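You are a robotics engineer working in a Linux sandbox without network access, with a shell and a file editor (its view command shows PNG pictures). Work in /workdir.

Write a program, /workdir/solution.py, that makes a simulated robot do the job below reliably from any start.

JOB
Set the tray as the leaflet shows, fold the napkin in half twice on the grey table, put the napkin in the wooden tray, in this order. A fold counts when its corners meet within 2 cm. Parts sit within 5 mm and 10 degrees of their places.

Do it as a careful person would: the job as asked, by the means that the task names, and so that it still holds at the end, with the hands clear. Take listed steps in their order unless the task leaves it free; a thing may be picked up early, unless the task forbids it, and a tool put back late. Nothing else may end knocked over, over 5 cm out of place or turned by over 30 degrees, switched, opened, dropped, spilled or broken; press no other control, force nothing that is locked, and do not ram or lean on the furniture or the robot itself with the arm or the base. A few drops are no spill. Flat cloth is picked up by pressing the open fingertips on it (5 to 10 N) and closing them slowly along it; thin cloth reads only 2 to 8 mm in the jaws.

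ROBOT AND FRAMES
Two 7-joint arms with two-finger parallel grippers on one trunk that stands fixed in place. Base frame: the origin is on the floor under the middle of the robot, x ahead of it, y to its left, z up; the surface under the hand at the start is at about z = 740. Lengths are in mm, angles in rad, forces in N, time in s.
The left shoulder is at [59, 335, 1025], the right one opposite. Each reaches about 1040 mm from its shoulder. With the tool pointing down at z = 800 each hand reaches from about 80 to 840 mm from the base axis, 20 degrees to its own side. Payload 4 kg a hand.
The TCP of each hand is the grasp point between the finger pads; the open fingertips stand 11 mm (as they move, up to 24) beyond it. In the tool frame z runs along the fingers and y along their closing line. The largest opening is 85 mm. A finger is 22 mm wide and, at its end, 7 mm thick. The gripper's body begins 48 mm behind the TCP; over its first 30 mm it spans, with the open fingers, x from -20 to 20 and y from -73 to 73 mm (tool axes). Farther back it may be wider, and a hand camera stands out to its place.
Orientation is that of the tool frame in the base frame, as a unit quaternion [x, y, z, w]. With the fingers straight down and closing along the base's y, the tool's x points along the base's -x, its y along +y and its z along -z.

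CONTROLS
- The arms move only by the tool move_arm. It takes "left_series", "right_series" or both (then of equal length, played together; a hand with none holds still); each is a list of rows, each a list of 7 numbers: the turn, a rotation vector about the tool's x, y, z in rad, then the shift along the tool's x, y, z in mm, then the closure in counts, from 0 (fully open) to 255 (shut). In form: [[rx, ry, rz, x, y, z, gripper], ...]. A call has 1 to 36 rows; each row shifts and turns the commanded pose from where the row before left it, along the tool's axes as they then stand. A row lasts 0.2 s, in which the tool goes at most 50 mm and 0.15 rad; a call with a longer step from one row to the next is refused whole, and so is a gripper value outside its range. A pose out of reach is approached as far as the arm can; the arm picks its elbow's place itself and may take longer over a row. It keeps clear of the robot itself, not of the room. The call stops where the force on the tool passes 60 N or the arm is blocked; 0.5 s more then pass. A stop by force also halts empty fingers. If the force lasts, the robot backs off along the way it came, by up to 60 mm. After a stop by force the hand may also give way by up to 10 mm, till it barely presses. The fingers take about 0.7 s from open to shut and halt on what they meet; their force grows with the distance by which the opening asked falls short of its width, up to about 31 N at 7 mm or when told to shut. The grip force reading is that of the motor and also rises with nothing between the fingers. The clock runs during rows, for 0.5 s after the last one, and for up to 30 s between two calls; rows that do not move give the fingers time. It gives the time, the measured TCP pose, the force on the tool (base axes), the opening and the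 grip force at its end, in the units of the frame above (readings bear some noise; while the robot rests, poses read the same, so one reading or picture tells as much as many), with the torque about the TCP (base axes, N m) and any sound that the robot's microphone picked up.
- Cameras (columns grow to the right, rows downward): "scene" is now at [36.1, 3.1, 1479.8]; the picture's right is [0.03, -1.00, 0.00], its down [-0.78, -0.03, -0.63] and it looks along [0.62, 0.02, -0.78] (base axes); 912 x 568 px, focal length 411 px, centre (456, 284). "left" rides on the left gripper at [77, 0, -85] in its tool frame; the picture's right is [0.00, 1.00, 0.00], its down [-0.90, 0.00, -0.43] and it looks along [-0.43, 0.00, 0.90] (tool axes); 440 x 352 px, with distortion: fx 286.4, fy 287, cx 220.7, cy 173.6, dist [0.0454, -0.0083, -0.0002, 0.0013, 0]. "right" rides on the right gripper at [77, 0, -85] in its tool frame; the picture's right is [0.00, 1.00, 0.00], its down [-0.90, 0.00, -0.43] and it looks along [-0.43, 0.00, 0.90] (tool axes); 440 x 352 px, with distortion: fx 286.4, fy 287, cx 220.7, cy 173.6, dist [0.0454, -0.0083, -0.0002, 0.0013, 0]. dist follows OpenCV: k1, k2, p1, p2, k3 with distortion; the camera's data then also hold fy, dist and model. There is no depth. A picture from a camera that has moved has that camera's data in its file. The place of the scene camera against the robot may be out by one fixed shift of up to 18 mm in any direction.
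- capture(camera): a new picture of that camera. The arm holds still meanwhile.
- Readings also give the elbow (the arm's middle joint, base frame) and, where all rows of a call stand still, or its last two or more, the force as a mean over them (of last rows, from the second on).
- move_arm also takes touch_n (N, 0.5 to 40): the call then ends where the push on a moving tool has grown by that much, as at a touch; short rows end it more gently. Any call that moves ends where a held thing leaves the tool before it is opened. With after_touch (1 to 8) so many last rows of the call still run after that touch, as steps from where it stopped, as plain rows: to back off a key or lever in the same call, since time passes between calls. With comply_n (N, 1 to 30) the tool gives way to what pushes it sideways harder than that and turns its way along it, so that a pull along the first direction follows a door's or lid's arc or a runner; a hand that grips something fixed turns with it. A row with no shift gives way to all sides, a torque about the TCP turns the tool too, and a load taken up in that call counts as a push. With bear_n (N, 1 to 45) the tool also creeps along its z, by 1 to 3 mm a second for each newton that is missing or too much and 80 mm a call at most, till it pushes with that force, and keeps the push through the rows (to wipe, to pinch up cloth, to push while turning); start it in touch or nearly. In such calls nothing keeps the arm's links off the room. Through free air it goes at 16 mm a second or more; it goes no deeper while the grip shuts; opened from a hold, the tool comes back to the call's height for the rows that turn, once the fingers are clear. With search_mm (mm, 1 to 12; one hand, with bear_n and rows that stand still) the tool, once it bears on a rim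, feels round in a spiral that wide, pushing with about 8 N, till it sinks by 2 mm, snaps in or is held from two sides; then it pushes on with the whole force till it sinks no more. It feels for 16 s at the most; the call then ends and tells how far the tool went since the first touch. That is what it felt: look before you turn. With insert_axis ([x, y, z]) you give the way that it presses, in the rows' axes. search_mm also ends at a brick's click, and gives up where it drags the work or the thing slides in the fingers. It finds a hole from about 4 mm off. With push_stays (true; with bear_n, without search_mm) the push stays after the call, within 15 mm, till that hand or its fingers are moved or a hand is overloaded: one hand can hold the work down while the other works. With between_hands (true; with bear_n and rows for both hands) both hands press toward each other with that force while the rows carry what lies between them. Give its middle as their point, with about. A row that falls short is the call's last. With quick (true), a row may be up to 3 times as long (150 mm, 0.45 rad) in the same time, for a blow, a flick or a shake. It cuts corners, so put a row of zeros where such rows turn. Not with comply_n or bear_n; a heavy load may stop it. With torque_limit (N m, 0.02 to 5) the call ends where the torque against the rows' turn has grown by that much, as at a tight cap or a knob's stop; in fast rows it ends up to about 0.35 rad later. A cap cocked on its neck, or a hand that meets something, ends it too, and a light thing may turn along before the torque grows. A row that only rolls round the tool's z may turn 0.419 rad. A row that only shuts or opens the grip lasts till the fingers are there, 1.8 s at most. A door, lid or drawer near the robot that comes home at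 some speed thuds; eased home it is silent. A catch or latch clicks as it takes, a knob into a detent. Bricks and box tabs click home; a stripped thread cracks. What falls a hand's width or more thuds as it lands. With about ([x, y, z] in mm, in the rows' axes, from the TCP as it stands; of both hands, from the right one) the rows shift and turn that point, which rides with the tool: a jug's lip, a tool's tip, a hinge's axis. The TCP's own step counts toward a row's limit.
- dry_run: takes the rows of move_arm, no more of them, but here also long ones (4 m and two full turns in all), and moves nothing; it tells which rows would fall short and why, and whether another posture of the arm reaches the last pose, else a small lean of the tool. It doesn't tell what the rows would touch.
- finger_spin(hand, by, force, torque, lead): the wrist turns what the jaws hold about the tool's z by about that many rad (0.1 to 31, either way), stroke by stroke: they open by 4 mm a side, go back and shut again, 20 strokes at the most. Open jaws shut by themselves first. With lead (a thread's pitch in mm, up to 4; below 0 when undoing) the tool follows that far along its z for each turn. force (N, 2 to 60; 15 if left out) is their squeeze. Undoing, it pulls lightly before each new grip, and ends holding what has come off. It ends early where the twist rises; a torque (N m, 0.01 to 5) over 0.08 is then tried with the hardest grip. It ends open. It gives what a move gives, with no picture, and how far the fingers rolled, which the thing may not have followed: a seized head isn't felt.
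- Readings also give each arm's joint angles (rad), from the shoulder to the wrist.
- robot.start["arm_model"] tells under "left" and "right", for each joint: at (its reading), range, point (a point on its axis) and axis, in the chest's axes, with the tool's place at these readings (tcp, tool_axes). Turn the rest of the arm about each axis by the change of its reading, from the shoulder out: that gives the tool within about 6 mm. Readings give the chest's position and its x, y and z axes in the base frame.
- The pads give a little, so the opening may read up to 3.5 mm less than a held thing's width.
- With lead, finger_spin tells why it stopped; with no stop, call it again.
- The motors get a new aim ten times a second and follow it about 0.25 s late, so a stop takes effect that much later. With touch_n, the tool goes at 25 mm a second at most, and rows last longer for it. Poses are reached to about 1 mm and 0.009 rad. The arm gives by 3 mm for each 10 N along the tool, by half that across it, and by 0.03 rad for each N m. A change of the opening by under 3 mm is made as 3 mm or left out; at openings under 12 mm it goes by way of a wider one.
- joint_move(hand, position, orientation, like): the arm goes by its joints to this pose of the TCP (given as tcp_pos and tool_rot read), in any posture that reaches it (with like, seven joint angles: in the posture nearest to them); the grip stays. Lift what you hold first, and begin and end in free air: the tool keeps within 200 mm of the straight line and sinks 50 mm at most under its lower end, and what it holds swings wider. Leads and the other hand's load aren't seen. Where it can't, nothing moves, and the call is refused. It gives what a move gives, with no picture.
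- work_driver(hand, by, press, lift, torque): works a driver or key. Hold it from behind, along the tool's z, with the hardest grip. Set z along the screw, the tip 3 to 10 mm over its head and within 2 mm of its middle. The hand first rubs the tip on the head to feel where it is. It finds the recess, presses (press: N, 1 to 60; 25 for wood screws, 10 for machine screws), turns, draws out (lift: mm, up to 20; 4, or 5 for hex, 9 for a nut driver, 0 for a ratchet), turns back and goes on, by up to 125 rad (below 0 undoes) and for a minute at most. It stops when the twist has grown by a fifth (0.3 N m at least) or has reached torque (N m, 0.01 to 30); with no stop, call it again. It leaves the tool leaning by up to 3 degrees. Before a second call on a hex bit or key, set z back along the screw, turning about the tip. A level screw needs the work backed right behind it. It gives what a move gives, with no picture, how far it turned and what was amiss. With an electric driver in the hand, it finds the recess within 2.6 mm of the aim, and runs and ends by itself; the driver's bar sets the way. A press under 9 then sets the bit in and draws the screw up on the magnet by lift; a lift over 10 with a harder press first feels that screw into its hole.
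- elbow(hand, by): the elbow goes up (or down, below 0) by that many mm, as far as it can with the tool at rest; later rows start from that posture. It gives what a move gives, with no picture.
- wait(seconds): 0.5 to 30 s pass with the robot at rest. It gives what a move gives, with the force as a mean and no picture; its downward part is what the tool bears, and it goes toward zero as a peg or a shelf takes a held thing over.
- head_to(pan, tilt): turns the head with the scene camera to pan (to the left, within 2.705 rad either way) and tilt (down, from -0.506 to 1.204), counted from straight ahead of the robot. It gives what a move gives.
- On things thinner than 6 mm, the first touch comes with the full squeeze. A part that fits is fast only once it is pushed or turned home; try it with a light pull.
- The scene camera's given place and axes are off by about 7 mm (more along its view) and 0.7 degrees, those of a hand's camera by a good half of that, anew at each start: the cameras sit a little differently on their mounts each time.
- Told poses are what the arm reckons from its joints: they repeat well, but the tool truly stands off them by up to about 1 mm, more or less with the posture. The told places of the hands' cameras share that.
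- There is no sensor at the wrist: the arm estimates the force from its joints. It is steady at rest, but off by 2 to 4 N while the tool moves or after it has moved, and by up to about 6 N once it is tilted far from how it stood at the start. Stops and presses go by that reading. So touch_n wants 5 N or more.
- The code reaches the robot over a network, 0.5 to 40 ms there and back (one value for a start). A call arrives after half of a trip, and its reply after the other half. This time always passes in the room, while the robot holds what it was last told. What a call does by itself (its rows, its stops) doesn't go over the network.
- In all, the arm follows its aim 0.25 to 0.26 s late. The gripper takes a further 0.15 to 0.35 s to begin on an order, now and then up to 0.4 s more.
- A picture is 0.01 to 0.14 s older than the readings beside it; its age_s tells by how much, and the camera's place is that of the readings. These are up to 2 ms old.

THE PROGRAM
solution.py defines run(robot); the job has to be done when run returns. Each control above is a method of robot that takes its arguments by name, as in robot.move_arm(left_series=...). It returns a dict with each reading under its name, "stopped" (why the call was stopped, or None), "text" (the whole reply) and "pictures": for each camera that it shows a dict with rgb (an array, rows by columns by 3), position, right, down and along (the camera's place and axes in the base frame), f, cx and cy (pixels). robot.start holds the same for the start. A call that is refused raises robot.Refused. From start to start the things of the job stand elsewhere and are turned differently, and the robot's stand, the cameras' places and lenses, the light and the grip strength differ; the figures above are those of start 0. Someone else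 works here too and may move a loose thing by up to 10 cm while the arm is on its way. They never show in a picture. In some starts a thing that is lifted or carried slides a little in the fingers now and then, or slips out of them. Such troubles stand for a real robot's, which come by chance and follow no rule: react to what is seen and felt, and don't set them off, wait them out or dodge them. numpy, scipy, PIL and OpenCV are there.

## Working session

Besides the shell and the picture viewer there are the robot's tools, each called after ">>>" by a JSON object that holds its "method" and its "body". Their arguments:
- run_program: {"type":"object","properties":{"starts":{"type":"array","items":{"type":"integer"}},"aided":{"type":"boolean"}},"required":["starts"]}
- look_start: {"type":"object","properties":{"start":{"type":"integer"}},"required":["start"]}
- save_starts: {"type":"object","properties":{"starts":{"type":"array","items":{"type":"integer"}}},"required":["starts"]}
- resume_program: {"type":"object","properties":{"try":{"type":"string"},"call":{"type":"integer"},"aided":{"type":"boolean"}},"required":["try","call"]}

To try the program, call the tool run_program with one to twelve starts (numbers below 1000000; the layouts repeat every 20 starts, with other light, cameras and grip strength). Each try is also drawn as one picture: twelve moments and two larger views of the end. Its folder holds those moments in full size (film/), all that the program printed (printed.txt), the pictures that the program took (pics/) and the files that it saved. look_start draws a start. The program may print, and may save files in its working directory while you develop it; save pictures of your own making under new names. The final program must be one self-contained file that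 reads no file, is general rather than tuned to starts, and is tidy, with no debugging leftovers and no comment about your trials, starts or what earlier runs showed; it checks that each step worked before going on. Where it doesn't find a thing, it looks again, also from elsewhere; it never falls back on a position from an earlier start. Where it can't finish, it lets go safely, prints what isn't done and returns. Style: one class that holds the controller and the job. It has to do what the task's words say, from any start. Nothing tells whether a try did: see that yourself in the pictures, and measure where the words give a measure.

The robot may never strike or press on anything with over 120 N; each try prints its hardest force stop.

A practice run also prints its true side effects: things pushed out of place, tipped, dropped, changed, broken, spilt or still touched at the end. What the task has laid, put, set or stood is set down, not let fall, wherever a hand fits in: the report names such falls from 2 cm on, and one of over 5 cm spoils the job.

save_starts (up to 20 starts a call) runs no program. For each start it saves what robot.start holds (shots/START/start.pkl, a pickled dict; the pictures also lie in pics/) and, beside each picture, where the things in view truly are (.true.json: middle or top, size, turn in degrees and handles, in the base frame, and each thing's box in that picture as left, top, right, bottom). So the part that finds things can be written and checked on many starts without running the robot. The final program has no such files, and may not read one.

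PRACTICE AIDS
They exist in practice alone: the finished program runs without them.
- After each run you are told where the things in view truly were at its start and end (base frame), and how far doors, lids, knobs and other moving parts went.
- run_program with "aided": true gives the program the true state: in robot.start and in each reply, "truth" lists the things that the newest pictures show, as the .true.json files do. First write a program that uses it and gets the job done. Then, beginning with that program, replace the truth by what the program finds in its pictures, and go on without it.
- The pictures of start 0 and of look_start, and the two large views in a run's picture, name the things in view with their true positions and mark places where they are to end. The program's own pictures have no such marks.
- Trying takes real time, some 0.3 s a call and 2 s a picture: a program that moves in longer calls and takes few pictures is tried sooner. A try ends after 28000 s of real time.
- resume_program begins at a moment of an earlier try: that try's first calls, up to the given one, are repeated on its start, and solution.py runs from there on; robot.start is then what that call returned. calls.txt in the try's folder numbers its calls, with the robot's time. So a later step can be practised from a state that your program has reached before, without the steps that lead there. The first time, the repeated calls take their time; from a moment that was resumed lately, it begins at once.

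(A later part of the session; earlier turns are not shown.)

```bash
cd /workdir; cat src/e_napkin.py src/z_tail.py
```

```text
    # ------------------------------------------------------------------ seeing the napkin

    def outline(self, pic, around, reach, height=0.0):
        """The napkin as this picture shows it within reach of a place, or None.

        Its corners run near right, near left, far left, far right. Lengths are those of its
        right and left side, widths those of its near and far side.
        """
        view = self.overhead(pic, around - reach, around + reach)
        kernel = np.ones((int(8 * view.scale) * 2 + 1,) * 2)
        cloth = cv2.morphologyEx(np.uint8(view.hues["cloth"] & view.seen), cv2.MORPH_CLOSE, kernel)
        rims = cv2.findContours(cloth, cv2.RETR_EXTERNAL, cv2.CHAIN_APPROX_NONE)[0]
        rims = [rim for rim in rims if cv2.contourArea(rim) > (70 * view.scale) ** 2]
        if not rims:
            return None
        i, j = max(rims, key=cv2.contourArea)[:, 0, ::-1].T
        foot = np.array([view.foot.real, view.foot.imag])
        points = foot + (view.low + np.c_[i, j] / view.scale - foot) * (1 - height / view.height)
        yaw = wrap(4 * np.radians(cv2.minAreaRect(np.float32(points))[2])) / 4
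        axes = np.array([toward(yaw), left_of(toward(yaw))])
        corners = []
        for signs in ((-1, -1), (-1, 1), (1, 1), (1, -1)):
            out = points @ axes[:, :2].T * signs
            corners.append(out[out.sum(1) > out.sum(1).max() - 20].max(0) * signs @ axes + TABLE * Z)
        corners = np.array(corners)
        return Record(corners=corners, middle=corners.mean(0), view=view,
                      yaw=heading(corners[2:].sum(0) - corners[:2].sum(0)),
                      lengths=apart(corners[[0, 1]], corners[[3, 2]]), widths=apart(corners[[0, 3]], corners[[1, 2]]),
                      whole=cv2.erode(np.uint8(view.seen), np.ones((5, 5)), borderValue=0)[i, j].all())

    def spot_napkin(self):
        """The napkin's rough place, by the head's camera."""
        for pan in (0.3, 0.0, 0.6, -0.4):
            self.now = self.robot.head_to(pan=pan, tilt=0.95)
            napkin = self.outline(self.picture("scene"), np.array([self.front + 300, 100, TABLE]), 560)
            if napkin:
                return napkin.middle
        raise RuntimeError("the napkin was not found")

    def see_napkin(self, around, distance, height=0.0):
        """Measures the napkin with the right camera, which looks again till it sees all of it."""
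        for more in (0, 0, 60, 120):
            target = around - 0.21 * (distance + more) * Y
            pic = self.look("right", target, distance + more, np.pi / 2 - heading(target - SHOULDER["right"]), 0.6)
            napkin = self.outline(pic, around, 320, height)
            if napkin and napkin.whole:
                return napkin
            around = napkin.middle if napkin else self.spot_napkin()
        raise RuntimeError("the napkin could not be seen whole")

    @staticmethod
    def folds(napkin):
        """How often the napkin is neatly folded in half, by its outline; None if it lies otherwise."""
        for count, (length, width) in enumerate(NAPKIN / np.array([(1, 1), (1, 2), (2, 2)])):
            if abs(np.r_[napkin.lengths - length, napkin.widths - width]).max() < 20:
                return count
        return None

    def lies_as_seen(self, napkin):
        """Whether the right camera still shows the napkin's checks where they were measured."""
        view = self.overhead(self.picture("right"), napkin.middle - 220, napkin.middle + 220)
        at = (napkin.middle[:2] + grid(*[np.arange(-200, 200, 4)] * 2)) @ [1, 1j]
        at = at[self.sample(view, view.seen, at) & self.sample(napkin.view, napkin.view.seen, at)]
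        before, now = (self.sample(each, each.hues["cloth"], at) for each in (napkin.view, view))
        return (before != now).sum() < 0.25 * before.sum()

    # ------------------------------------------------------------------ handling cloth

    def reach(self, hand, point, axes, opening=0.0, sway=None):
        """The pose with the fingertips at the point, leant along sway as far as the arm needs."""
        sway = unit(flat(SHOULDER[hand] - point if sway is None else sway))
        for lean in sorted(np.arange(-1.2, 1.2, 0.02), key=abs):
            leant = tilted(axes, lean * sway)
            position = point - fingertip(opening) * leant[:, 2]
            if NEAREST < self.stretch(hand, position, leant) < FARTHEST:
                return position, leant
        raise RuntimeError(f"the napkin is out of the {hand} arm's reach")

    @staticmethod
    def lower_tip_at(point, axes, opening):
        """The pose with the lower one of the two fingertips at the point."""
        downward = -np.sign(axes[2, 1]) * axes[:, 1]
        return point - fingertip(opening) * axes[:, 2] - downward * opening / 2, axes

    def tips(self, hand):
        """Where the shut fingertips are."""
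        position, axes = self.pose(hand)
        return position + fingertip(0) * axes[:, 2]

    def has_cloth(self, *hands):
        return all(self.opening(hand) > 0.8 for hand in hands)

    def follow(self, stages, step):
        """Takes held cloth through stages, each a pose for one hand or both.

        Cloth that goes slack reads as a lost load; the hands then just go on.
        """
        for stage in stages:
            for _ in range(4):
                stopped = self.move({hand: [pose] for hand, pose in stage.items()}, step=step)
                if not stopped or "left the tool" not in stopped:
                    break
            if stopped or "out of reach" in self.now["text"]:
                raise RuntimeError(f"the arms could not go on with the napkin: {stopped or 'out of reach'}")

    def press(self, poses, opening):
        """Sets the open fingertips down from above these poses and bears on the cloth."""
        self.move({hand: [(position + 40 * Z, axes, opening), (position,), ()]
                   for hand, (position, axes) in poses.items()}, step=35)
        self.move({hand: [(None, None, None, 5)] for hand in poses}, bear_n=PRESS)

    def lift_off(self, *hands):
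        self.move({hand: [(self.pose(hand)[0] + 100 * Z,), (None, None, OPEN)] for hand in hands})

    def drag(self, way, opening):
        """The left hand presses on the cloth and slides it along a way of points and yaws."""
        poses = [self.reach("left", point + 9 * Z, tool(yaw), opening, toward(yaw)) for point, yaw in way]
        self.park("right")
        self.travel("left", poses[0][0] + 150 * Z, poses[0][1])
        self.press({"left": poses[0]}, opening)
        sunk = (self.pose("left")[0] - poses[0][0]) * Z
        self.go("left", *[(position + sunk, axes) for position, axes in poses[1:]], step=9, turn=0.05, bear_n=PRESS)
        self.lift_off("left")
        self.park("left")

    def pinch(self, poses):
        """Pinches up a tuck at each pose. After a miss it spreads the cloth out again."""
        openings = [*np.linspace(PINCH, 13, 9), 0]
        self.press(poses, PINCH)
        self.move({hand: [(None, None, opening) for opening in openings[1:]] + [(None, None, None, 2)]
                   for hand in poses}, bear_n=PRESS)
        if self.has_cloth(*poses):
            return True
        self.move({hand: [(None, None, opening) for opening in openings[-2::-1]] for hand in poses}, bear_n=PRESS)
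        self.lift_off(*poses)
        return False

    def clamp(self, y):
        """The right hand takes the corners that stand over the table's edge at y, by their faces."""
        def pose(ahead, height, opening=64):
            return self.lower_tip_at(point + ahead * toward(CLAMP_HEADING) + height * Z, axes, opening) + (opening,)

        point, axes = np.array([self.front - 16, y + CLAMP_DEPTH, TABLE]), pointing(CLAMP_HEADING, CLAMP_LEAN)
        self.travel("right", pose(-40, 140)[0], axes, most_twist=np.pi / 2)
        if not (self.go("right", pose(-42, -5), pose(-42, -38)) or self.go("right", pose(-6, -38), pose(0, -2), step=12)):
            self.go("right", *[pose(0, -2, opening) for opening in np.repeat((48, 32, 16), 2)], (None, None, 0))
            if self.has_cloth("right"):
                return True
        self.go("right", pose(0, -12, 30), pose(-42, -12, 30), pose(-42, 140, OPEN))
        return False

    def unclamp(self, *way):
        """Opens the right hand over its lower finger and draws that out by these shifts."""
        start, axes = self.tips("right"), self.pose("right")[1]
        self.go("right", self.lower_tip_at(start, axes, 14), (None, None, 14))
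        self.go("right", *[self.lower_tip_at(start + shift, axes, 14) for shift in way], step=9)
        self.grip("right", OPEN)

    # ------------------------------------------------------------------ folding the napkin

    def place_for_folding(self, napkin):
        """Middle and yaw for the open napkin at which the hands reach its near and far side."""
        near, y, yaw = napkin.corners[:2].mean(0), self.lane + 120, 0.1
        reach = SHOULDER["right"][0] - 15 + np.sqrt((FARTHEST - 17) ** 2 - (y - SHOULDER["right"][1]) ** 2)
        return np.array([max(self.front + 20, min(near[0], reach)), y, TABLE]) + NAPKIN / 2 * toward(yaw), yaw

    def shift_napkin(self, napkin, middle, yaw):
        """Drags the open napkin there, by the spot at which it also turns most nearly as it should."""
        plans = []
        for spot in np.r_[-125 + 1j * np.arange(-110, 70, 10), np.arange(-110, 30, 10) - 125j]:
            start = napkin.middle + abs(spot) * toward(np.angle(spot) + napkin.yaw)
            shift = middle + abs(spot) * toward(np.angle(spot) + yaw) - start
            turned = napkin.yaw
            for _ in range(10):
                lever = abs(spot) * left_of(toward(np.angle(spot) + turned))
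                turned += lever @ shift / 10 / ((0.383 * NAPKIN) ** 2 + abs(spot) ** 2)
            cost = abs(turned - yaw) - 0.1 * unit(start - napkin.middle) @ unit(shift)
            plans.append((cost, [(start, napkin.yaw), (start + shift, turned)]))
        self.drag(min(plans, key=lambda plan: plan[0])[1], 50)

    def fold_first(self, napkin):
        """Lifts the open napkin by its middle line, so that it hangs in half, and lays it down so."""
        def stage(middle, yaw, height):
            return {hand: self.reach(hand, middle + side * (half + 2) * toward(yaw) + height * Z, tool(yaw), sway=X)
                    for hand, side in zip(HANDS, (1, -1))}

        middle, yaw = napkin.middle, napkin.yaw
        half, hang = napkin.lengths.mean() / 2 - 15, (NAPKIN - PINCH) / 2
        poses = {hand: self.reach(hand, middle + side * half * toward(yaw) + 10 * Z, tool(yaw), PINCH, toward(yaw))
                 for hand, side in zip(HANDS, (1, -1))}
        self.travel("left", poses["left"][0] + 150 * Z, poses["left"][1])
        self.travel("right", poses["right"][0] + 140 * Z - 110 * Y, poses["right"][1])
        if not self.lies_as_seen(napkin) or not self.pinch(poses):
            return
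        self.follow([stage(middle, yaw, height) for height in (30, hang + 30)], 15)
        edge = np.array([max(self.front + 5, 290) + NAPKIN / 2, max(self.lane - 20, 100), TABLE])
        arc = ((-5, hang + 25), (10, hang), (60, hang - 35), (hang + 2, 30), (hang + 15, 12), (hang + 25, 8))
        self.follow([stage(edge + y * Y, 0, height) for y, height in arc], 13)
        self.move({hand: [(None, None, 30)] for hand in HANDS})
        self.follow([stage(edge + (hang + 45) * Y, 0, height) for height in (50, 90)], 20)
        self.go("right", (self.pose("right")[0] + 80 * Z - 150 * Y, None, OPEN), step=35)
        self.grip("left", OPEN)

    def pull_over_edge(self, strip):
        """The left hand pulls the strip by its tuck till the near corners overhang. Gives the strip then."""
        self.go("left", (self.pose("left")[0] + 8 * Z,))
        for _ in range(3):
            strip = self.see_napkin(strip.middle, 310)
            near, far = strip.corners[[0, 3]]
            short = (far - (NAPKIN + 2) * unit(far - near))[0] - (self.front - OVERHANG)
            if short < 4:
                break
            tuck = flat(self.tips("left")) + short * (0.4 * Y - X) + (TABLE + 8) * Z
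            self.follow([{"left": self.reach("left", tuck, self.pose("left")[1], sway=X)}], 9)
        return strip

    def fold_second(self, strip):
        """Turns the strip's near half over like a page: the left hand holds the crease, the right the corners."""
        def stage(point, turn):
            right = pointing(CLAMP_HEADING, CLAMP_LEAN) @ Rotation.from_rotvec(0.86 * turn * Z).as_matrix()
            tuck = point + (20 * np.cos(turn) + ADV * turn / np.pi, span, -20 * np.sin(turn) - 5 * (turn > 3))
            return {"right": self.reach("right", point, right),
                    "left": self.reach("left", tuck, tilted(tool(np.pi / 2), 0.2 * turn / np.pi * X), sway=X)}

        along = unit(strip.corners[3] - strip.corners[0])
        point = strip.corners[0] + (PINCH / 2 + 1) * along + (NAPKIN / 2 - 16) * left_of(along)
        pose = self.reach("left", point + 9 * Z, tool(heading(left_of(along))), PINCH, left_of(along))
        self.travel("left", pose[0] + 150 * Z, pose[1])
        if not self.pinch({"left": pose}):
            return
        for _ in range(2):
            strip = self.pull_over_edge(strip)
            if self.clamp(strip.corners[0, 1] + 1):
                break
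        else:
            raise RuntimeError("the napkin's corners could not be taken")
        start, end = flat(self.tips("right")) + TABLE * Z, strip.corners[3] - 2 * X + (CLAMP_DEPTH + 7) * Y
        span, length = self.tips("left")[1] - start[1] + 3, end[0] - start[0]
        rise = ((10, 40, 0.3), (0.2 * length, 100, 0.9), (0.4 * length, 125, 1.5), (0.6 * length, 115, 2.1))
        self.follow([stage(start + x * X + height * Z, turn) for x, height, turn in rise], 15)
        fall = (((-75, 0, 75), 2.6), ((-15 - BACK, DY, 35), 2.9), ((-BACK, DY, 15), np.pi))
        self.follow([stage(end + shift, turn) for shift, turn in fall], 12)
        if ORDER:
            self.smooth_tuck()
        self.unclamp(4 * Z - 43 * toward(CLAMP_HEADING), 70 * Z - 55 * toward(CLAMP_HEADING))
        if not ORDER:
            self.smooth_tuck()
        self.lift_off("left")

    def smooth_tuck(self):
        """The left hand lets its tuck go and strokes it flat, just above the cloth below."""
        def pose(x, height):
            return self.reach("left", tuck + x * X + (HS + height) * Z, tool(np.pi / 2), sway=X)

        tuck, position = flat(self.tips("left")) + TABLE * Z, self.pose("left")[0]
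        self.go("left", (position + 6 * Z,), (None, None, 40), (position + 45 * Z,))
        self.go("left", (*pose(-25, 40), 0), (None, None, None, 2))
        self.go("left", pose(-25, 0), (None, None, None, 2), pose(65, 0), step=8)
        if ORDER == 2:
            self.go("left", pose(65, 35), pose(-15, 35), pose(-15, 3))
            self.go("left", (None, None, None, 5), bear_n=6)

    def fold_napkin(self):
        """Folds till the napkin lies in quarters, looking after each move."""
        tray = self.on_tray(*box(0, 0, 380, 230, 0, corner=0).T[:3])
        self.lane = max(self.holder.at[1] + 100, tray[:, 1].max() + 45)
        self.park("left")
        napkin = self.see_napkin(self.spot_napkin(), 470)
        for _ in range(9):
            folds, around, distance = self.folds(napkin), napkin.middle, 470
            if folds == 2:
                self.napkin = napkin
                return
            if folds == 1:
                self.fold_second(napkin)
                around, distance = self.tips("left") * (X + Y) + np.array([-100, -60, TABLE]), 280
            elif folds == 0:
                around, yaw = self.place_for_folding(napkin)
                if apart(around, napkin.middle) > 30 or abs(yaw - napkin.yaw) > 0.2:
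                    self.shift_napkin(napkin, around, yaw)
                else:
                    self.fold_first(napkin)
                    around, distance = self.tips("left") * Y + np.array([max(self.front, 285) + 155, -100, TABLE]), 310
            else:
                break
            self.park("left")
            napkin = self.see_napkin(around, distance)
        raise RuntimeError("the napkin does not lie neatly folded")

    # ------------------------------------------------------------------ stowing the napkin

    def slide_to_edge(self, square, turn):
        """Slides the folded napkin, turning it, till its near side overhangs. Gives it as it then lies."""
        goal = np.array([self.front - OVERHANG + NAPKIN / 4, max(self.lane + 100, 220), TABLE])
        for _ in range(3):
            start = square.corners[3] + (NAPKIN / 4 + 3) * np.sqrt(2) * toward(square.yaw + 3 * np.pi / 4)
            if not turn and abs(start - goal)[0] < 7 and abs(square.yaw) < 0.15:
                break
            yaws = np.linspace(0, turn - square.yaw, 6) - turn / 2
            self.drag([(point + 12 * left_of(toward(yaw)), yaw)
                       for point, yaw in zip(np.linspace(start, goal, 6), yaws)], 80)
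            square, turn = self.see_napkin(goal, 280), 0
        return square

    def lay_in_tray(self):
        """Lifts the clamped napkin by its corners and lays it down across the compartment."""
        def stage(point, direction, lean):
            return {"right": self.reach("right", point, pointing(direction, lean))}

        hang, start = 185, flat(self.tips("right")) + TABLE * Z
        aloft = start + 70 * unit(X + Y) + (hang + 110) * Z
        self.follow([stage(start + x * unit(X + Y) + height * Z, CLAMP_HEADING, CLAMP_LEAN)
                     for x, height in ((15, 35), (60, 130))] + [stage(aloft, 1.15, 1.1)], 18)
        self.travel("right", *stage(aloft, 0.7, 0.5)["right"])  # by the joints, as the wrist passes straight
        yaw = wrap(2 * self.tray.yaw + np.pi) / 2
        end = self.on_tray(*COMPARTMENT, TRAY_FLOOR) - 38 * toward(yaw) + 66 * left_of(toward(yaw))
        arc = ((hang + 12, hang + 100, 0.3), (hang + 12, hang + 10, 0.3), (hang, hang, 0.3),
               (hang - 45, hang - 35, 0.3), (20, 32, 0.5), (0, 12, 0.5))
        stages = [stage(end + x * toward(yaw - np.pi / 4) + height * Z, yaw - 0.2, lean) for x, height, lean in arc]
        self.follow(stages[:2], 22)
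        self.follow(stages[2:], 13)
        self.unclamp(*[height * Z - x * toward(yaw - 0.2) for x, height in ((25, 6), (50, 35), (50, 90))])

    def stow_napkin(self):
        """Carries the folded napkin into the tray's compartment by its four loose corners."""
        square = self.napkin
        for turn in (-np.pi / 2, 0, 0):
            square = self.slide_to_edge(square, turn)
            if self.clamp(square.corners[0, 1] + 3):
                break
            square = self.see_napkin(square.middle, 280)
        else:
            raise RuntimeError("the folded napkin could not be taken")
        self.lay_in_tray()
        square = self.see_napkin(self.on_tray(*COMPARTMENT, 0), 280, TRAY_FLOOR)
        if self.folds(square) != 2 or self.off_tray(square.corners).max() > 0:
            raise RuntimeError("the napkin does not lie neatly in the tray")

    # ------------------------------------------------------------------ the job

    def withdraw(self):
        """Sets down whatever the hands still hold and takes them away."""
        holding = [hand for hand in HANDS if self.asked[hand] == 0]
        if holding:
            self.move({hand: [(flat(self.pose(hand)[0]) + (TABLE + 30) * Z,)] for hand in holding}, touch_n=8)
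            self.move({hand: [(None, None, min(self.opening(hand) + 18, OPEN))] for hand in holding})
            self.lift_off(*holding)
        for hand in reversed(HANDS):
            self.park(hand)

    def run(self):
        steps = {"finding the things": self.find_things, "setting the tray": self.set_tray,
                 "folding the napkin": self.fold_napkin, "putting the napkin in the tray": self.stow_napkin}
        try:
            for name, step in list(steps.items()):
                step()
                del steps[name]
        except (RuntimeError, self.robot.Refused) as trouble:
            print(f"Not done: {', '.join(steps)} ({trouble}).")
        try:
            self.withdraw()
        except (RuntimeError, self.robot.Refused) as trouble:
            print(f"The hands could not be taken away ({trouble}).")


def run(robot):
    BreakfastJob(robot).run()
```

```bash
cd /workdir; cat src/c_vision.py
```

```text
    # ------------------------------------------------------------------ seeing

    def picture(self, camera):
        shot = self.robot.capture(camera=camera)["pictures"][camera]
        return Record(camera=camera, rgb=shot["rgb"], position=np.array(shot["position"]),
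                      axes=np.array([shot["right"], shot["down"], shot["along"]]).T,
                      focal=(shot["f"], shot.get("fy", shot["f"])), centre=(shot["cx"] - 0.5, shot["cy"] - 0.5),
                      lens=shot.get("dist", np.zeros(5)), gap=self.asked.get(camera))

    def look(self, hand, target, distance, yaw=0.0, lean=0.3):
        self.travel(hand, *self.viewpoint(hand, target, distance, yaw, lean))
        return self.picture(hand)

    def camera_pose(self, pic):
        mount = self.mount[pic.camera]
        return pic.position + pic.axes @ mount[:3], pic.axes @ Rotation.from_rotvec(mount[3:]).as_matrix()

    def project(self, pic, points):
        """Column and row of the points, and whether they are in view and not behind the fingers."""
        eye, axes = self.camera_pose(pic)
        local = (points - eye) @ axes
        x, y = np.moveaxis(local[..., :2] / np.maximum(local[..., 2:], 1), -1, 0)
        k1, k2, p1, p2, k3 = pic.lens
        r2 = np.minimum(x * x + y * y, 2)
        radial = 1 + r2 * (k1 + r2 * (k2 + r2 * k3))
        col = pic.focal[0] * (x * radial + 2 * p1 * x * y + p2 * (r2 + 2 * x * x)) + pic.centre[0]
        row = pic.focal[1] * (y * radial + 2 * p2 * x * y + p1 * (r2 + 2 * y * y)) + pic.centre[1]
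        rows, cols = pic.rgb.shape[:2]
        seen = (col > 2) & (col < cols - 3) & (row > 2) & (row < rows - 3)
        if pic.gap == OPEN:
            seen &= (row < pic.centre[1] + 35) | (abs(col - pic.centre[0]) < 86)
        elif pic.gap is not None:
            seen &= row < pic.centre[1] + 12
        return col, row, seen

    def overhead(self, pic, low, high):
        """The picture as seen from above between two corners on the table, with edges and hues.

        An edge is a complex number with twice the gradient's angle, and a size of about 1
        wherever the picture has a clear line, be it bright or in shadow.
        """
        eye, axes = self.camera_pose(pic)
        scale = max(pic.focal[0] * axes[2, 2] / (TABLE + 20 - eye[2]), 0.6)
        x, y = np.meshgrid(*[np.arange(low[i], high[i], 1 / scale) for i in (0, 1)], indexing="ij")
        col, row, seen = self.project(pic, np.stack([x, y, np.full_like(x, TABLE)], -1))
        rgb = cv2.remap(pic.rgb, col.astype(np.float32), row.astype(np.float32), cv2.INTER_LINEAR)
        logs = np.log(cv2.GaussianBlur(rgb / np.float32(self.grey.get(pic.camera, 1)), (0, 0), 0.8) + 12)
        slope = np.gradient(logs, axis=0) + 1j * np.gradient(logs, axis=1)
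        power = (abs(slope) ** 2).sum(2) + 1e-9
        usual = cv2.GaussianBlur(power, (0, 0), 3) + power / 2 + 0.03 ** 2
        warm, yellow = logs[..., 0] - logs[..., 1], logs[..., 1] - logs[..., 2]
        hues = {"blue": warm + yellow < -0.35,
                "red": (warm > 0.4) & (yellow < 0.75 * warm),
                "cloth": (warm > 0.35) & (yellow < 0.4 * warm),
                "yellow": (yellow > 0.45) & (warm < 0.4),
                "wood": (warm > 0.15) & (warm < 0.6) & (yellow > 0.2),
                "grey": (abs(warm) < 0.25) & (abs(yellow) < 0.4)}
        return Record(rgb=rgb, seen=seen, light=logs.mean(2), warm=warm, yellow=yellow, hues=hues,
                      edge=seen * (slope ** 2).sum(2) / np.sqrt(power * usual),
                      low=np.array(low[:2]), scale=scale, foot=complex(*eye[:2]), height=eye[2] - TABLE)

    def learn_grey(self, pics, low, high):
        """Takes the colour that prevails on this part of the table as the camera's grey."""
        views = [self.overhead(pic, low, high) for pic in pics]
        pixels = np.vstack([view.rgb[view.seen] for view in views]) + 1.0
        self.grey[pics[0].camera] = np.median(pixels / pixels.mean(1, keepdims=True), axis=0)

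    @staticmethod
    def sample(view, layer, at, smooth=False):
        """Values of a layer at table points given as x + iy; zero outside the view."""
        i, j = (at.real - view.low[0]) * view.scale, (at.imag - view.low[1]) * view.scale
        if smooth:
            return map_coordinates(layer, [i, j], order=1)
        i, j = np.rint(i).astype(int), np.rint(j).astype(int)
        rows, cols = layer.shape
        return layer[i.clip(0, rows - 1), j.clip(0, cols - 1)] * ((i >= 0) & (i < rows) & (j >= 0) & (j < cols))

    @staticmethod
    def cast(view, points, poses, base):
        """Where the points of a thing at these poses (x, y, yaw) appear in the view, and their normals."""
        turn = np.exp(1j * poses[:, 2:])
        at = poses[:, :1] + 1j * poses[:, 1:2] + turn * (points[:, 0] + 1j * points[:, 1])
        growth = view.height / (view.height - base - points[:, 2])
        return view.foot + (at - view.foot) * growth, turn * np.exp(1j * points[:, 3])

    @staticmethod
    def silhouette(view, body, poses, base):
        """Outline points and normals of a round body, as the hull of its circles in the view."""
        radius, height = np.array(body, float).T
        growth = view.height / (view.height - base - height)
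        radius = radius * growth
        offset = poses[:, :1] + 1j * poses[:, 1:2] - view.foot + 1e-6
        around = np.exp(1j * np.arange(20) * np.pi / 10)
        outer = (abs(offset)[..., None] * growth * around.real[:, None] + radius).argmax(2)
        normals = [offset / abs(offset) * around]
        points = [view.foot + offset * growth[outer] + normals[0] * radius[outer]]
        if height[-2] - height[-1] > 20:
            share = np.linspace(0.15, 0.85, 5)
            slant = np.arccos(np.clip((radius[-1] - radius[-2]) / abs(offset) / (growth[-2] - growth[-1]), -1, 1))
            for side in (-1, 1):
                normals.append(offset / abs(offset) * np.exp(1j * side * slant) * np.ones(5))
                points.append(view.foot + offset * np.interp(share, (0, 1), growth[-2:])
                              + normals[-1] * np.interp(share, (0, 1), radius[-2:]))
        return np.hstack(points), np.hstack(normals)

    def match(self, views, kind, poses, base, smooth=False):
        """How well a thing of this kind explains the views at each pose: up to about 0.8."""
        shape = SHAPES[kind]
        edges, hue, weight = np.zeros((3, len(poses)))
        for view in views:
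            spots = self.cast(view, shape.spots, poses, base)[0]
            some = self.sample(view, view.seen, spots.mean(1))
            at, normal = self.cast(view, shape.rims, poses[some], base)
            if hasattr(shape, "body"):
                at, normal = map(np.hstack, zip((at, normal), self.silhouette(view, shape.body, poses[some], base)))
            share = self.sample(view, view.seen, at).mean(1)
            edges[some] += (self.sample(view, view.edge, at, smooth) / normal ** 2).real.mean(1)
            hue[some] += share * self.sample(view, view.hues[shape.hue], spots[some]).mean(1)
            weight[some] += share
        return edges / (weight + 0.2) * np.minimum(2 * hue / (weight + 1e-6), 1)

    def best_match(self, views, kind, poses, base=0.0, step=1.0):
        """The thing at the best of these poses, refined, with its score."""
        if not len(poses):
            return Record(kind=kind, score=0.0)
        scores = [self.match(views, kind, poses[i:i + 20000], base) for i in range(0, len(poses), 20000)]
        pose = poses[np.concatenate(scores).argmax()]
        size = np.linalg.norm(SHAPES[kind].rims[:, :2], axis=1).max(initial=0)
        for fine in (step, step / 3, step / 8):
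            shifts = np.arange(-3, 4) * fine
            near = pose + grid(shifts, shifts, shifts / size if size > 30 else [0])
            scores = self.match(views, kind, near, base, smooth=True)
            pose = near[scores.argmax()]
        return Record(kind=kind, at=np.r_[pose[:2], TABLE + base], yaw=pose[2], score=scores.max())

    def search(self, views, kind, places, base=0.0):
        """The best match for a part among these places (x, y)."""
        shape, poses = SHAPES[kind], np.c_[places, np.zeros(len(places))]
        if shape.hue != "grey":
            middle = np.array([[0, 0, shape.spots[0, 2], 0]])
            spread = np.ones((3, 3) if kind == "spoon" else (25, 25))
            poses = poses[sum(self.sample(view, cv2.dilate(np.uint8(view.hues[shape.hue] & view.seen), spread),
                                          self.cast(view, middle, poses, base)[0][:, 0]) for view in views) > 0]
        if kind == "spoon":
            poses = (poses[:, None] + grid([0], [0], np.arange(0, 2 * np.pi, 0.07))).reshape(-1, 3)
        return self.best_match(views, kind, poses, base)

    @staticmethod
    def front_edge(views):
        """The x at which the dark floor gives way to the table."""
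        xs = np.arange(150, 520, 0.5)
        rises = []
        for view in views:
            at = xs[:, None] + 1j * np.arange(-350, 350, 10)
            rise = np.gradient(BreakfastJob.sample(view, view.light, at, smooth=True), axis=0)
            whole = cv2.erode(np.uint8(view.seen), np.ones((7, 7)), borderValue=0)
            rises.append(rise * BreakfastJob.sample(view, whole, at))
        return xs[np.hstack(rises).sum(1).argmax()]
```

```bash
cd /workdir; cat src/d_tray.py
```

```text
    # ------------------------------------------------------------------ finding the tray

    def on_tray(self, x, y, height=RECESS_FLOOR):
        along = toward(self.tray.yaw)
        return self.tray.at + np.multiply.outer(x, along) + np.multiply.outer(y, left_of(along)) \
            + np.multiply.outer(height, Z)

    def off_tray(self, places):
        """How far these places lie outside the tray's outline; negative inside."""
        local = (places[..., :2] - self.tray.at[:2]) @ [1, 1j] * np.exp(-1j * self.tray.yaw)
        return np.maximum(abs(local.real) - 190, abs(local.imag) - 115)

    def recess_edges(self, pic, reach):
        """For each recess point that shows: the nearest rim in the picture, its normal and a weight."""
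        x, y, height, normal = RECESSES.T[..., None]
        steps = np.arange(-reach, reach + 0.1, 0.25)
        col, row, seen = self.project(pic, self.on_tray(x + steps * np.cos(normal), y + steps * np.sin(normal), height))
        logs = cv2.GaussianBlur(np.log(pic.rgb / np.float32(self.grey[pic.camera]) + 7), (0, 0), 0.7)
        red, green, blue = (map_coordinates(logs[..., i], [row, col], order=1) for i in range(3))
        rise = 4 * np.gradient(red + green, axis=1) / 2
        index, each = rise.argmax(1), np.arange(len(rise))
        wood = ((red - green > 0.12) & (red - green < 0.75) & (green - blue > 0.1)).all(1)
        good = seen.all(1) & wood & (index > 0) & (index < len(steps) - 1) & (rise[each, index] > 0.04)
        ends = [np.hstack(self.project(pic, self.on_tray(x - s * np.sin(normal), y + s * np.cos(normal), height))[:2])
                for s in (-1, 1)]
        across = (ends[1] - ends[0]) @ [[0, 1], [-1, 0]]
        across *= (np.minimum(rise[each, index] / 0.12, 1) / np.linalg.norm(across, axis=1))[:, None]
        return good, np.c_[col[each, index], row[each, index]][good], across[good]

    def fit_tray(self, pics, calibrate=False):
        """Fits the tray's pose, and on demand the camera's mount, to the rims of the recesses."""
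        camera = pics[0].camera
        first = np.r_[self.tray.at[:2], self.tray.yaw]
        leeway = np.array([10, 10, 0.03, 4, 4, 4, 0.005, 0.005, 0.005])

        def misfit(values, edges):
            self.tray.at, self.tray.yaw = np.r_[values[:2], TABLE], values[2]
            if calibrate:
                self.mount[camera] = values[3:].copy()
            points = self.on_tray(*RECESSES.T[:3])
            gaps = [((np.transpose(self.project(pic, points[good])[:2]) - pixels) * across).sum(1)
                    for pic, (good, pixels, across) in zip(pics, edges)]
            drift = np.r_[values[:3] - first, values[3:]] / leeway[:len(values)]
            return np.concatenate(gaps + [np.repeat(drift / 2, 12 if calibrate else 1)])

        values = np.r_[first, self.mount[camera]] if calibrate else first
        for reach in (8, 6, 4, 3, 2) if calibrate else (4, 3, 2):
            edges = [self.recess_edges(pic, reach) for pic in pics]
            values = least_squares(misfit, values, args=(edges,), loss="soft_l1", f_scale=0.5,
                                   x_scale=leeway[:len(values)]).x
            gaps = misfit(values, edges)
        return (abs(gaps) < 1).sum()

    def spot_tray(self):
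        """Finds the table's edge and the tray roughly with the head's camera."""
        for pan in (0.0, -0.3, 0.3):
            self.now = self.robot.head_to(pan=pan, tilt=0.95)
            pic = self.picture("scene")
            self.front = self.front_edge([self.overhead(pic, (140, -400), (540, 400))])
            self.learn_grey([pic], (self.front + 20, -350), (self.front + 130, 400))
            view = self.overhead(pic, (self.front, -650), (self.front + 650, 450))
            poses = grid(self.front + np.arange(130, 480, 6), np.arange(-400, 200, 6), np.arange(0, 2 * np.pi, 0.05))
            wood = cv2.blur(np.float32(view.hues["wood"]), (100, 100))
            poses = poses[self.sample(view, wood, poses[:, :2] @ [1, 1j]) > 0.7]
            self.tray = self.best_match([view], "tray", poses, step=2)
            if self.tray.score > 0.15:
                return
        raise RuntimeError("the tray was not found")

    def close_in_on_tray(self, spread):
        """Finds the tray, and which way round it lies, in the right hand's picture of all of it."""
        pic = self.look("right", self.tray.at, 400, lean=0.44)
        view = self.overhead(pic, self.tray.at - 250 - spread, self.tray.at + 250 + spread)
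        shifts, turns = np.arange(-spread, spread, 3), np.arange(-spread, spread, 6) / 400
        poses = np.r_[self.tray.at[:2], self.tray.yaw] + grid(shifts, shifts, np.r_[turns, turns + np.pi])
        tray = self.best_match([view], "tray", poses)
        if tray.score < 0.15:
            raise RuntimeError("the tray was not found from close by")
        self.tray = tray

    def calibrate_on_tray(self):
        """Measures the tray, and how the right camera sits on its hand, from several sides."""
        self.close_in_on_tray(45)
        pics = [self.look("right", self.on_tray(x, y, INSERT_TOP), distance, yaw, lean)
                for x, y, distance, yaw, lean in ((100, -50, 210, 0, 0.2), (150, 0, 230, 1.4, 0.2),
                                                  (100, 0, 230, 2.8, 0), (50, 0, 230, -1.4, 0.2),
                                                  (100, 50, 210, 0, 0.2))]
        if self.fit_tray(pics, calibrate=True) < 200:
            raise RuntimeError("the tray's recesses could not be measured")

    # ------------------------------------------------------------------ finding the parts

    def survey(self):
        """Views of the table's front part, each place from more than one side."""
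        stations = ((250, -380), (80, -380), (80, -230), (80, -80), (80, 70), (80, 220), (250, 130), (250, -20))
        pics = [self.look("right", np.array([self.front + x, y, TABLE]), 330) for x, y in stations]
        self.learn_grey(pics, (self.front + 30, -350), (self.front + 150, 200))
        return [self.overhead(pic, (self.front - 70, -560), (self.front + 480, 450)) for pic in pics]

    @staticmethod
    def discs(things):
        """Rows of x, y, radius and top for these things as obstacles."""
        return np.array([[*(thing.at + x * toward(thing.yaw))[:2], radius, thing.at[2] + SHAPES[thing.kind].height]
                         for thing in things for x, radius in SHAPES[thing.kind].discs]).reshape(-1, 4)

    def vacant(self, places, others):
        """Those of the places (x, y) that none of the other things stands on."""
        discs = self.discs(others)
        return places[(apart(places[:, None], discs) > discs[:, 2] + 5).all(1)]

    def table_places(self):
        places = grid(self.front + np.arange(-4, 400, 2), np.arange(-480, 380, 2))
        return places[self.off_tray(places) > 5]

    def find_parts(self):
        """Finds every loose part and the egg holder; tells salt from pepper by the lighter body."""
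        views = []
        for _ in range(2):
            views += self.survey()
            self.parts = []
            for kind, count in PART_COUNTS.items():
                for _ in range(count):
                    part = self.search(views, kind, self.vacant(self.table_places(), self.parts))
                    if part.score > GOOD_MATCH[kind]:
                        self.parts.append(part)
            if len(self.parts) == sum(PART_COUNTS.values()):
                break
        else:
            raise RuntimeError("not all parts of the tray were found")
        self.front = self.front_edge(views)
        turns = np.arange(0, 2 * np.pi, 0.04)
        poses = [np.c_[egg.at[0] + 37 * np.cos(turns), egg.at[1] + 37 * np.sin(turns), turns]
                 for egg in self.of_kind("egg")]
        holder = self.best_match(views, "holder", np.vstack(poses))
        if holder.score > 0.2:
            self.holder = holder
            for egg in self.of_kind("egg"):
                egg.at[2] += HOLDER_SEAT * (apart(egg.at, holder.at) < 45)
        for shaker in self.of_kind("shaker"):
            pic = self.look("right", shaker.at + 25 * Z, 250, lean=-0.2)
            views.append(self.overhead(pic, shaker.at - 90, shaker.at + 90))
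        self.parts.sort(key=lambda part: self.body_light(views, part) if part.kind == "shaker" else 0)

    def of_kind(self, kind):
        return [part for part in self.parts if part.kind == kind]

    def body_light(self, views, shaker):
        """Brightness of a shaker's body against the table round it, in the views from the side."""
        lights, weights = [], []
        for view in views:
            pose = np.array([[*shaker.at[:2], np.angle(view.foot - complex(*shaker.at[:2]))]])
            body = self.cast(view, grid([14], [-4, 0, 4], [20, 26, 32], [0]), pose, 0)[0]
            table = self.cast(view, circles((34, 0)), pose, 0)[0]
            table = table[self.sample(view, view.seen, table)]
            if self.sample(view, view.seen, body).all():
                lights.append(np.median(self.sample(view, view.light, body))
                              - np.percentile(self.sample(view, view.light, table), 60))
                weights.append((abs(view.foot - complex(*shaker.at[:2])) / view.height) ** 3)
        return np.average(lights, weights=weights)

    def sight(self, part, radius):
        """Looks for the part in the right camera's picture within radius of its place."""
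        view = self.overhead(self.picture("right"), part.at - radius - 90, part.at + radius + 90)
        shifts = np.arange(-radius, radius + 1, 1.5)
        others = [other for other in self.parts if other is not part and apart(other.at, part.at) > 15]
        places = self.vacant(part.at[:2] + grid(shifts, shifts), others)
        return self.search([view], part.kind, places, part.at[2] - TABLE)

    def seek(self, part):
        """Looks again for a part that is not where it was: first round there, then everywhere."""
        others = [other for other in self.parts if other is not part]
        for everywhere in (False, True):
            places = self.vacant(self.table_places(), others)
            if everywhere:
                views = self.survey()
            else:
                places = places[apart(places, part.at) < 140]
                views = [self.overhead(self.look("right", part.at, 330, yaw, lean), part.at - 230, part.at + 230)
                         for yaw, lean in ((-0.7, 0.44), (0.7, 0.1))]
            found = self.search(views, part.kind, places)
            if found.score > GOOD_MATCH[part.kind]:
                part.at, part.yaw = found.at, found.yaw
                return
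        raise RuntimeError(f"the {part.kind} is lost")

    # ------------------------------------------------------------------ setting the tray

    @staticmethod
    def clearance(position, axes, opening, discs):
        """Room between the hand at this pose and the obstacles."""
        tip, gap = fingertip(opening), opening / 2
        half = np.vstack([grid([-11, 0, 11], [gap, gap + 7], [tip]),
                          grid([-11, 0, 11], [gap, gap + 12], [tip - 12, tip - 25, tip - 38]),
                          grid([-16, 0, 16], [gap + 15, gap + 30], [tip - 46]),
                          grid([-20, 20], [0, 25, 50, 70], [-48]),
                          grid([-55, 67, 100], [0, 18], [-78])])
        points = position + np.vstack([half, half * [1, -1, 1]]) @ axes.T
        room = np.maximum(apart(points[:, None], discs) - discs[:, 2], points[:, 2:] - discs[:, 3])
        return room.min(initial=50)

    @staticmethod
    def grasp_pose(kind, at, yaw, axes):
        """The TCP's place for holding a part that stands at this pose."""
        shape = SHAPES[kind]
        point = at + getattr(shape, "offset", 0) * toward(yaw) + (shape.tips + 8 + 7 * abs(axes[2, 0])) * Z
        return point - (fingertip(shape.width) - 8) * axes[:, 2]

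    def plan_grasp(self, part, goal, goal_yaw):
        """Tool axes for taking the part and for setting it down, with room round the fingers.

        Both lean alike about the closing line, so that the part arrives upright.
        """
        others = [other for other in self.parts if other is not part]
        around = self.discs(others + [self.holder] * (self.holder is not None and part.kind != "egg"))
        rim = self.on_tray(*box(0, 0, 364, 214, TRAY_RIM, 14, 0).T[:3])
        around = np.vstack([around, np.c_[rim[:, :2], np.full(len(rim), 9), rim[:, 2]]])
        width = SHAPES[part.kind].width

        def cost(at, yaw, axes, opening):
            position = self.grasp_pose(part.kind, at, yaw, axes)
            twist = abs(wrap(tool_angles(axes)[0] - heading(at - SHOULDER["right"])))
            if twist > 2.85 or not all(NEAREST < self.stretch("right", position + rise * Z, axes) < FARTHEST
                                       for rise in (0, 110)):
                return np.inf
            room = self.clearance(position, axes, opening, around[apart(around, at) > 12])
            return twist + 0.5 * max(0, 10 - room) + 3 * max(0, 3 - room)

        plans = []
        for lean in np.arange(-0.3, 0.51, 0.05):
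            if part.kind == "spoon":
                choices = [([part.yaw + turn], [goal_yaw + turn]) for turn in (0, np.pi)]
            else:
                choices = [(np.arange(0, 2 * np.pi, 0.15),) * 2]
            for takes, sets in choices:
                take = min((cost(part.at, part.yaw, tool(yaw, lean), width + 18), yaw) for yaw in takes)
                put = min((cost(goal, goal_yaw, tool(yaw, lean), width + 8), yaw) for yaw in sets)
                plans.append((take[0] + put[0] + 10 * abs(lean), take[1], put[1], lean))
        total, take, put, lean = min(plans)
        return (tool(take, lean), tool(put, lean)) if total < np.inf else None

    def holds(self, part):
        return abs(self.opening("right") - SHAPES[part.kind].width + 1.5) < 5

    def aim_at(self, part, place):
        """Brings the open hand over the part and makes sure of its pose. Gives the grasp's plan."""
        for _ in range(5):
            plan = self.plan_grasp(part, *place())
            if plan is None:
                return None
            self.travel("right", self.grasp_pose(part.kind, part.at, part.yaw, plan[0]) + 105 * Z, plan[0])
            found = self.sight(part, 20)
            if found.score < GOOD_MATCH[part.kind]:
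                self.seek(part)
                continue
            moved, turned = apart(found.at, part.at), wrap(found.yaw - part.yaw)
            part.at, part.yaw = found.at, found.yaw
            if moved < 8 and abs(turned) < 0.15:
                return Rotation.from_rotvec(turned * Z).as_matrix() @ plan[0], plan[1]
        raise RuntimeError(f"the {part.kind} could not be seen clearly")

    def take(self, part, axes):
        """Takes the part up. Gives how far the TCP is off the planned grip, or None after a miss."""
        width = SHAPES[part.kind].width
        position = self.grasp_pose(part.kind, part.at, part.yaw, axes)
        self.go("right", (position + 45 * Z, axes, width + 18), (None, None, None, 2))
        if not self.go("right", (position, axes), step=5, touch_n=8):
            self.go("right", (None, None, width + 4), (None, None, 0))
            if self.holds(part):
                self.held = part
                slack = (self.pose("right")[0] - position) @ axes * [1, 0, 1]
                self.go("right", (position + 15 * Z,), (position + 95 * Z,), step=15)
                return slack
        self.grip("right", width + 18)
        self.go("right", (position + 105 * Z,), (None, None, OPEN))
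        return None

    def put(self, part, place, axes, slack):
        """Carries the held part to the pose that place() gives and sets it down there.

        Where the part comes to bear too high, it may be on a rim: the hand then feels for the
        recess a little to each side.
        """
        def seat():
            at, yaw = place()
            turned = Rotation.from_rotvec((yaw - planned_yaw) * Z).as_matrix() @ axes
            return self.grasp_pose(part.kind, at, yaw, turned) + turned @ slack, turned

        planned_yaw = place()[1]
        if self.holds(part):
            self.go("right", (seat()[0] + 95 * Z, axes), step=35)
        if self.holds(part):
            self.fit_tray([self.picture("right")])
            position, axes_there = seat()
            self.go("right", (position + 25 * Z, axes_there), (None, None, None, 2))
            ahead = flat(axes_there[:, 0])
            for shift in (0 * ahead, -ahead, ahead, left_of(ahead), -left_of(ahead), 0 * ahead):
                if not self.holds(part):
                    break
                aim = position + 2.5 * shift
                self.go("right", (aim + 12 * Z, axes_there), (None, None, None, 2))
                self.go("right", (aim - 0.5 * Z, axes_there, None, 7), touch_n=6)
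                if self.pose("right")[0][2] < position[2] + 2.5:
                    break
        if self.holds(part):
            part.at, part.yaw = place()
        else:
            part.at = flat(self.pose("right")[0]) + TABLE * Z
        self.release()

    def release(self):
        """Lets go of the held part and draws the hand straight up."""
        position = self.pose("right")[0]
        self.go("right", (None, None, SHAPES[self.held.kind].width + 8), (None, None, None, 2))
        self.held = None
        self.go("right", (position + 20 * Z, None, None, 3), (position + 105 * Z,), (None, None, OPEN))

    def sits(self, part, at, yaw):
        """Whether the picture shows the part at this pose."""
        found = self.sight(part, 1.5 if part.kind == "egg" else 12)
        if found.score < GOOD_MATCH[part.kind]:
            return False
        if part.kind == "egg":
            return apart(found.at, at) < 8
        part.at, part.yaw = found.at, found.yaw
        return apart(found.at, at) < 4 and (part.kind != "spoon" or abs(wrap(found.yaw - yaw)) < 0.12)

    def set_part(self, part, name, place):
        """Brings the part to the pose that place() gives, and checks that it sits there.

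        What one grasp cannot bring there is first laid in the compartment, turned half the way.
        """
        def halfway():
            return self.on_tray(*COMPARTMENT, TRAY_FLOOR), half_yaw

        for _ in range(6):
            goal, plan = place, self.aim_at(part, place)
            if plan is None:
                half_yaw = part.yaw + wrap(place()[1] - part.yaw) / 2 * (part.kind == "spoon")
                goal, plan = halfway, self.aim_at(part, halfway)
            if plan is None:
                raise RuntimeError(f"the {name} is out of reach")
            slack = self.take(part, plan[0])
            if slack is not None:
                self.put(part, goal, plan[1], slack)
                if goal is place and self.sits(part, *place()):
                    return
        raise RuntimeError(f"the {name} could not be set in its place")

    def set_tray(self):
        """The leaflet's steps: pots, lid, cups, eggs, spoons."""
        def recess(xy):
            return lambda: (self.on_tray(*xy), self.tray.yaw + np.pi / 2)

        def atop(bearer, height):
            return lambda: (bearer.at + height * Z, 0.0)

        mustard, = self.of_kind("mustard")
        for part, (name, xy) in zip([mustard] + self.of_kind("shaker"), POT_PLACES.items()):
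            self.set_part(part, name, recess(xy))
        self.set_part(self.of_kind("lid")[0], "mustard lid", atop(mustard, LID_SEAT))
        for cup, xy in zip(self.of_kind("cup"), CUP_PLACES):
            self.set_part(cup, "egg cup", recess(xy))
        for egg, cup in zip(self.of_kind("egg"), self.of_kind("cup")):
            self.set_part(egg, "egg", atop(cup, EGG_SEAT))
        for spoon, xy in zip(self.of_kind("spoon"), SPOON_PLACES):
            self.set_part(spoon, "spoon", recess(xy))

    def find_things(self):
        for hand in HANDS:
            self.park(hand)
        self.spot_tray()
        self.learn_grey([self.look("right", np.array([self.front + 100, -80, TABLE]), 330)],
                        (self.front + 20, -350), (self.front + 150, 200))
        self.calibrate_on_tray()
        self.find_parts()
```

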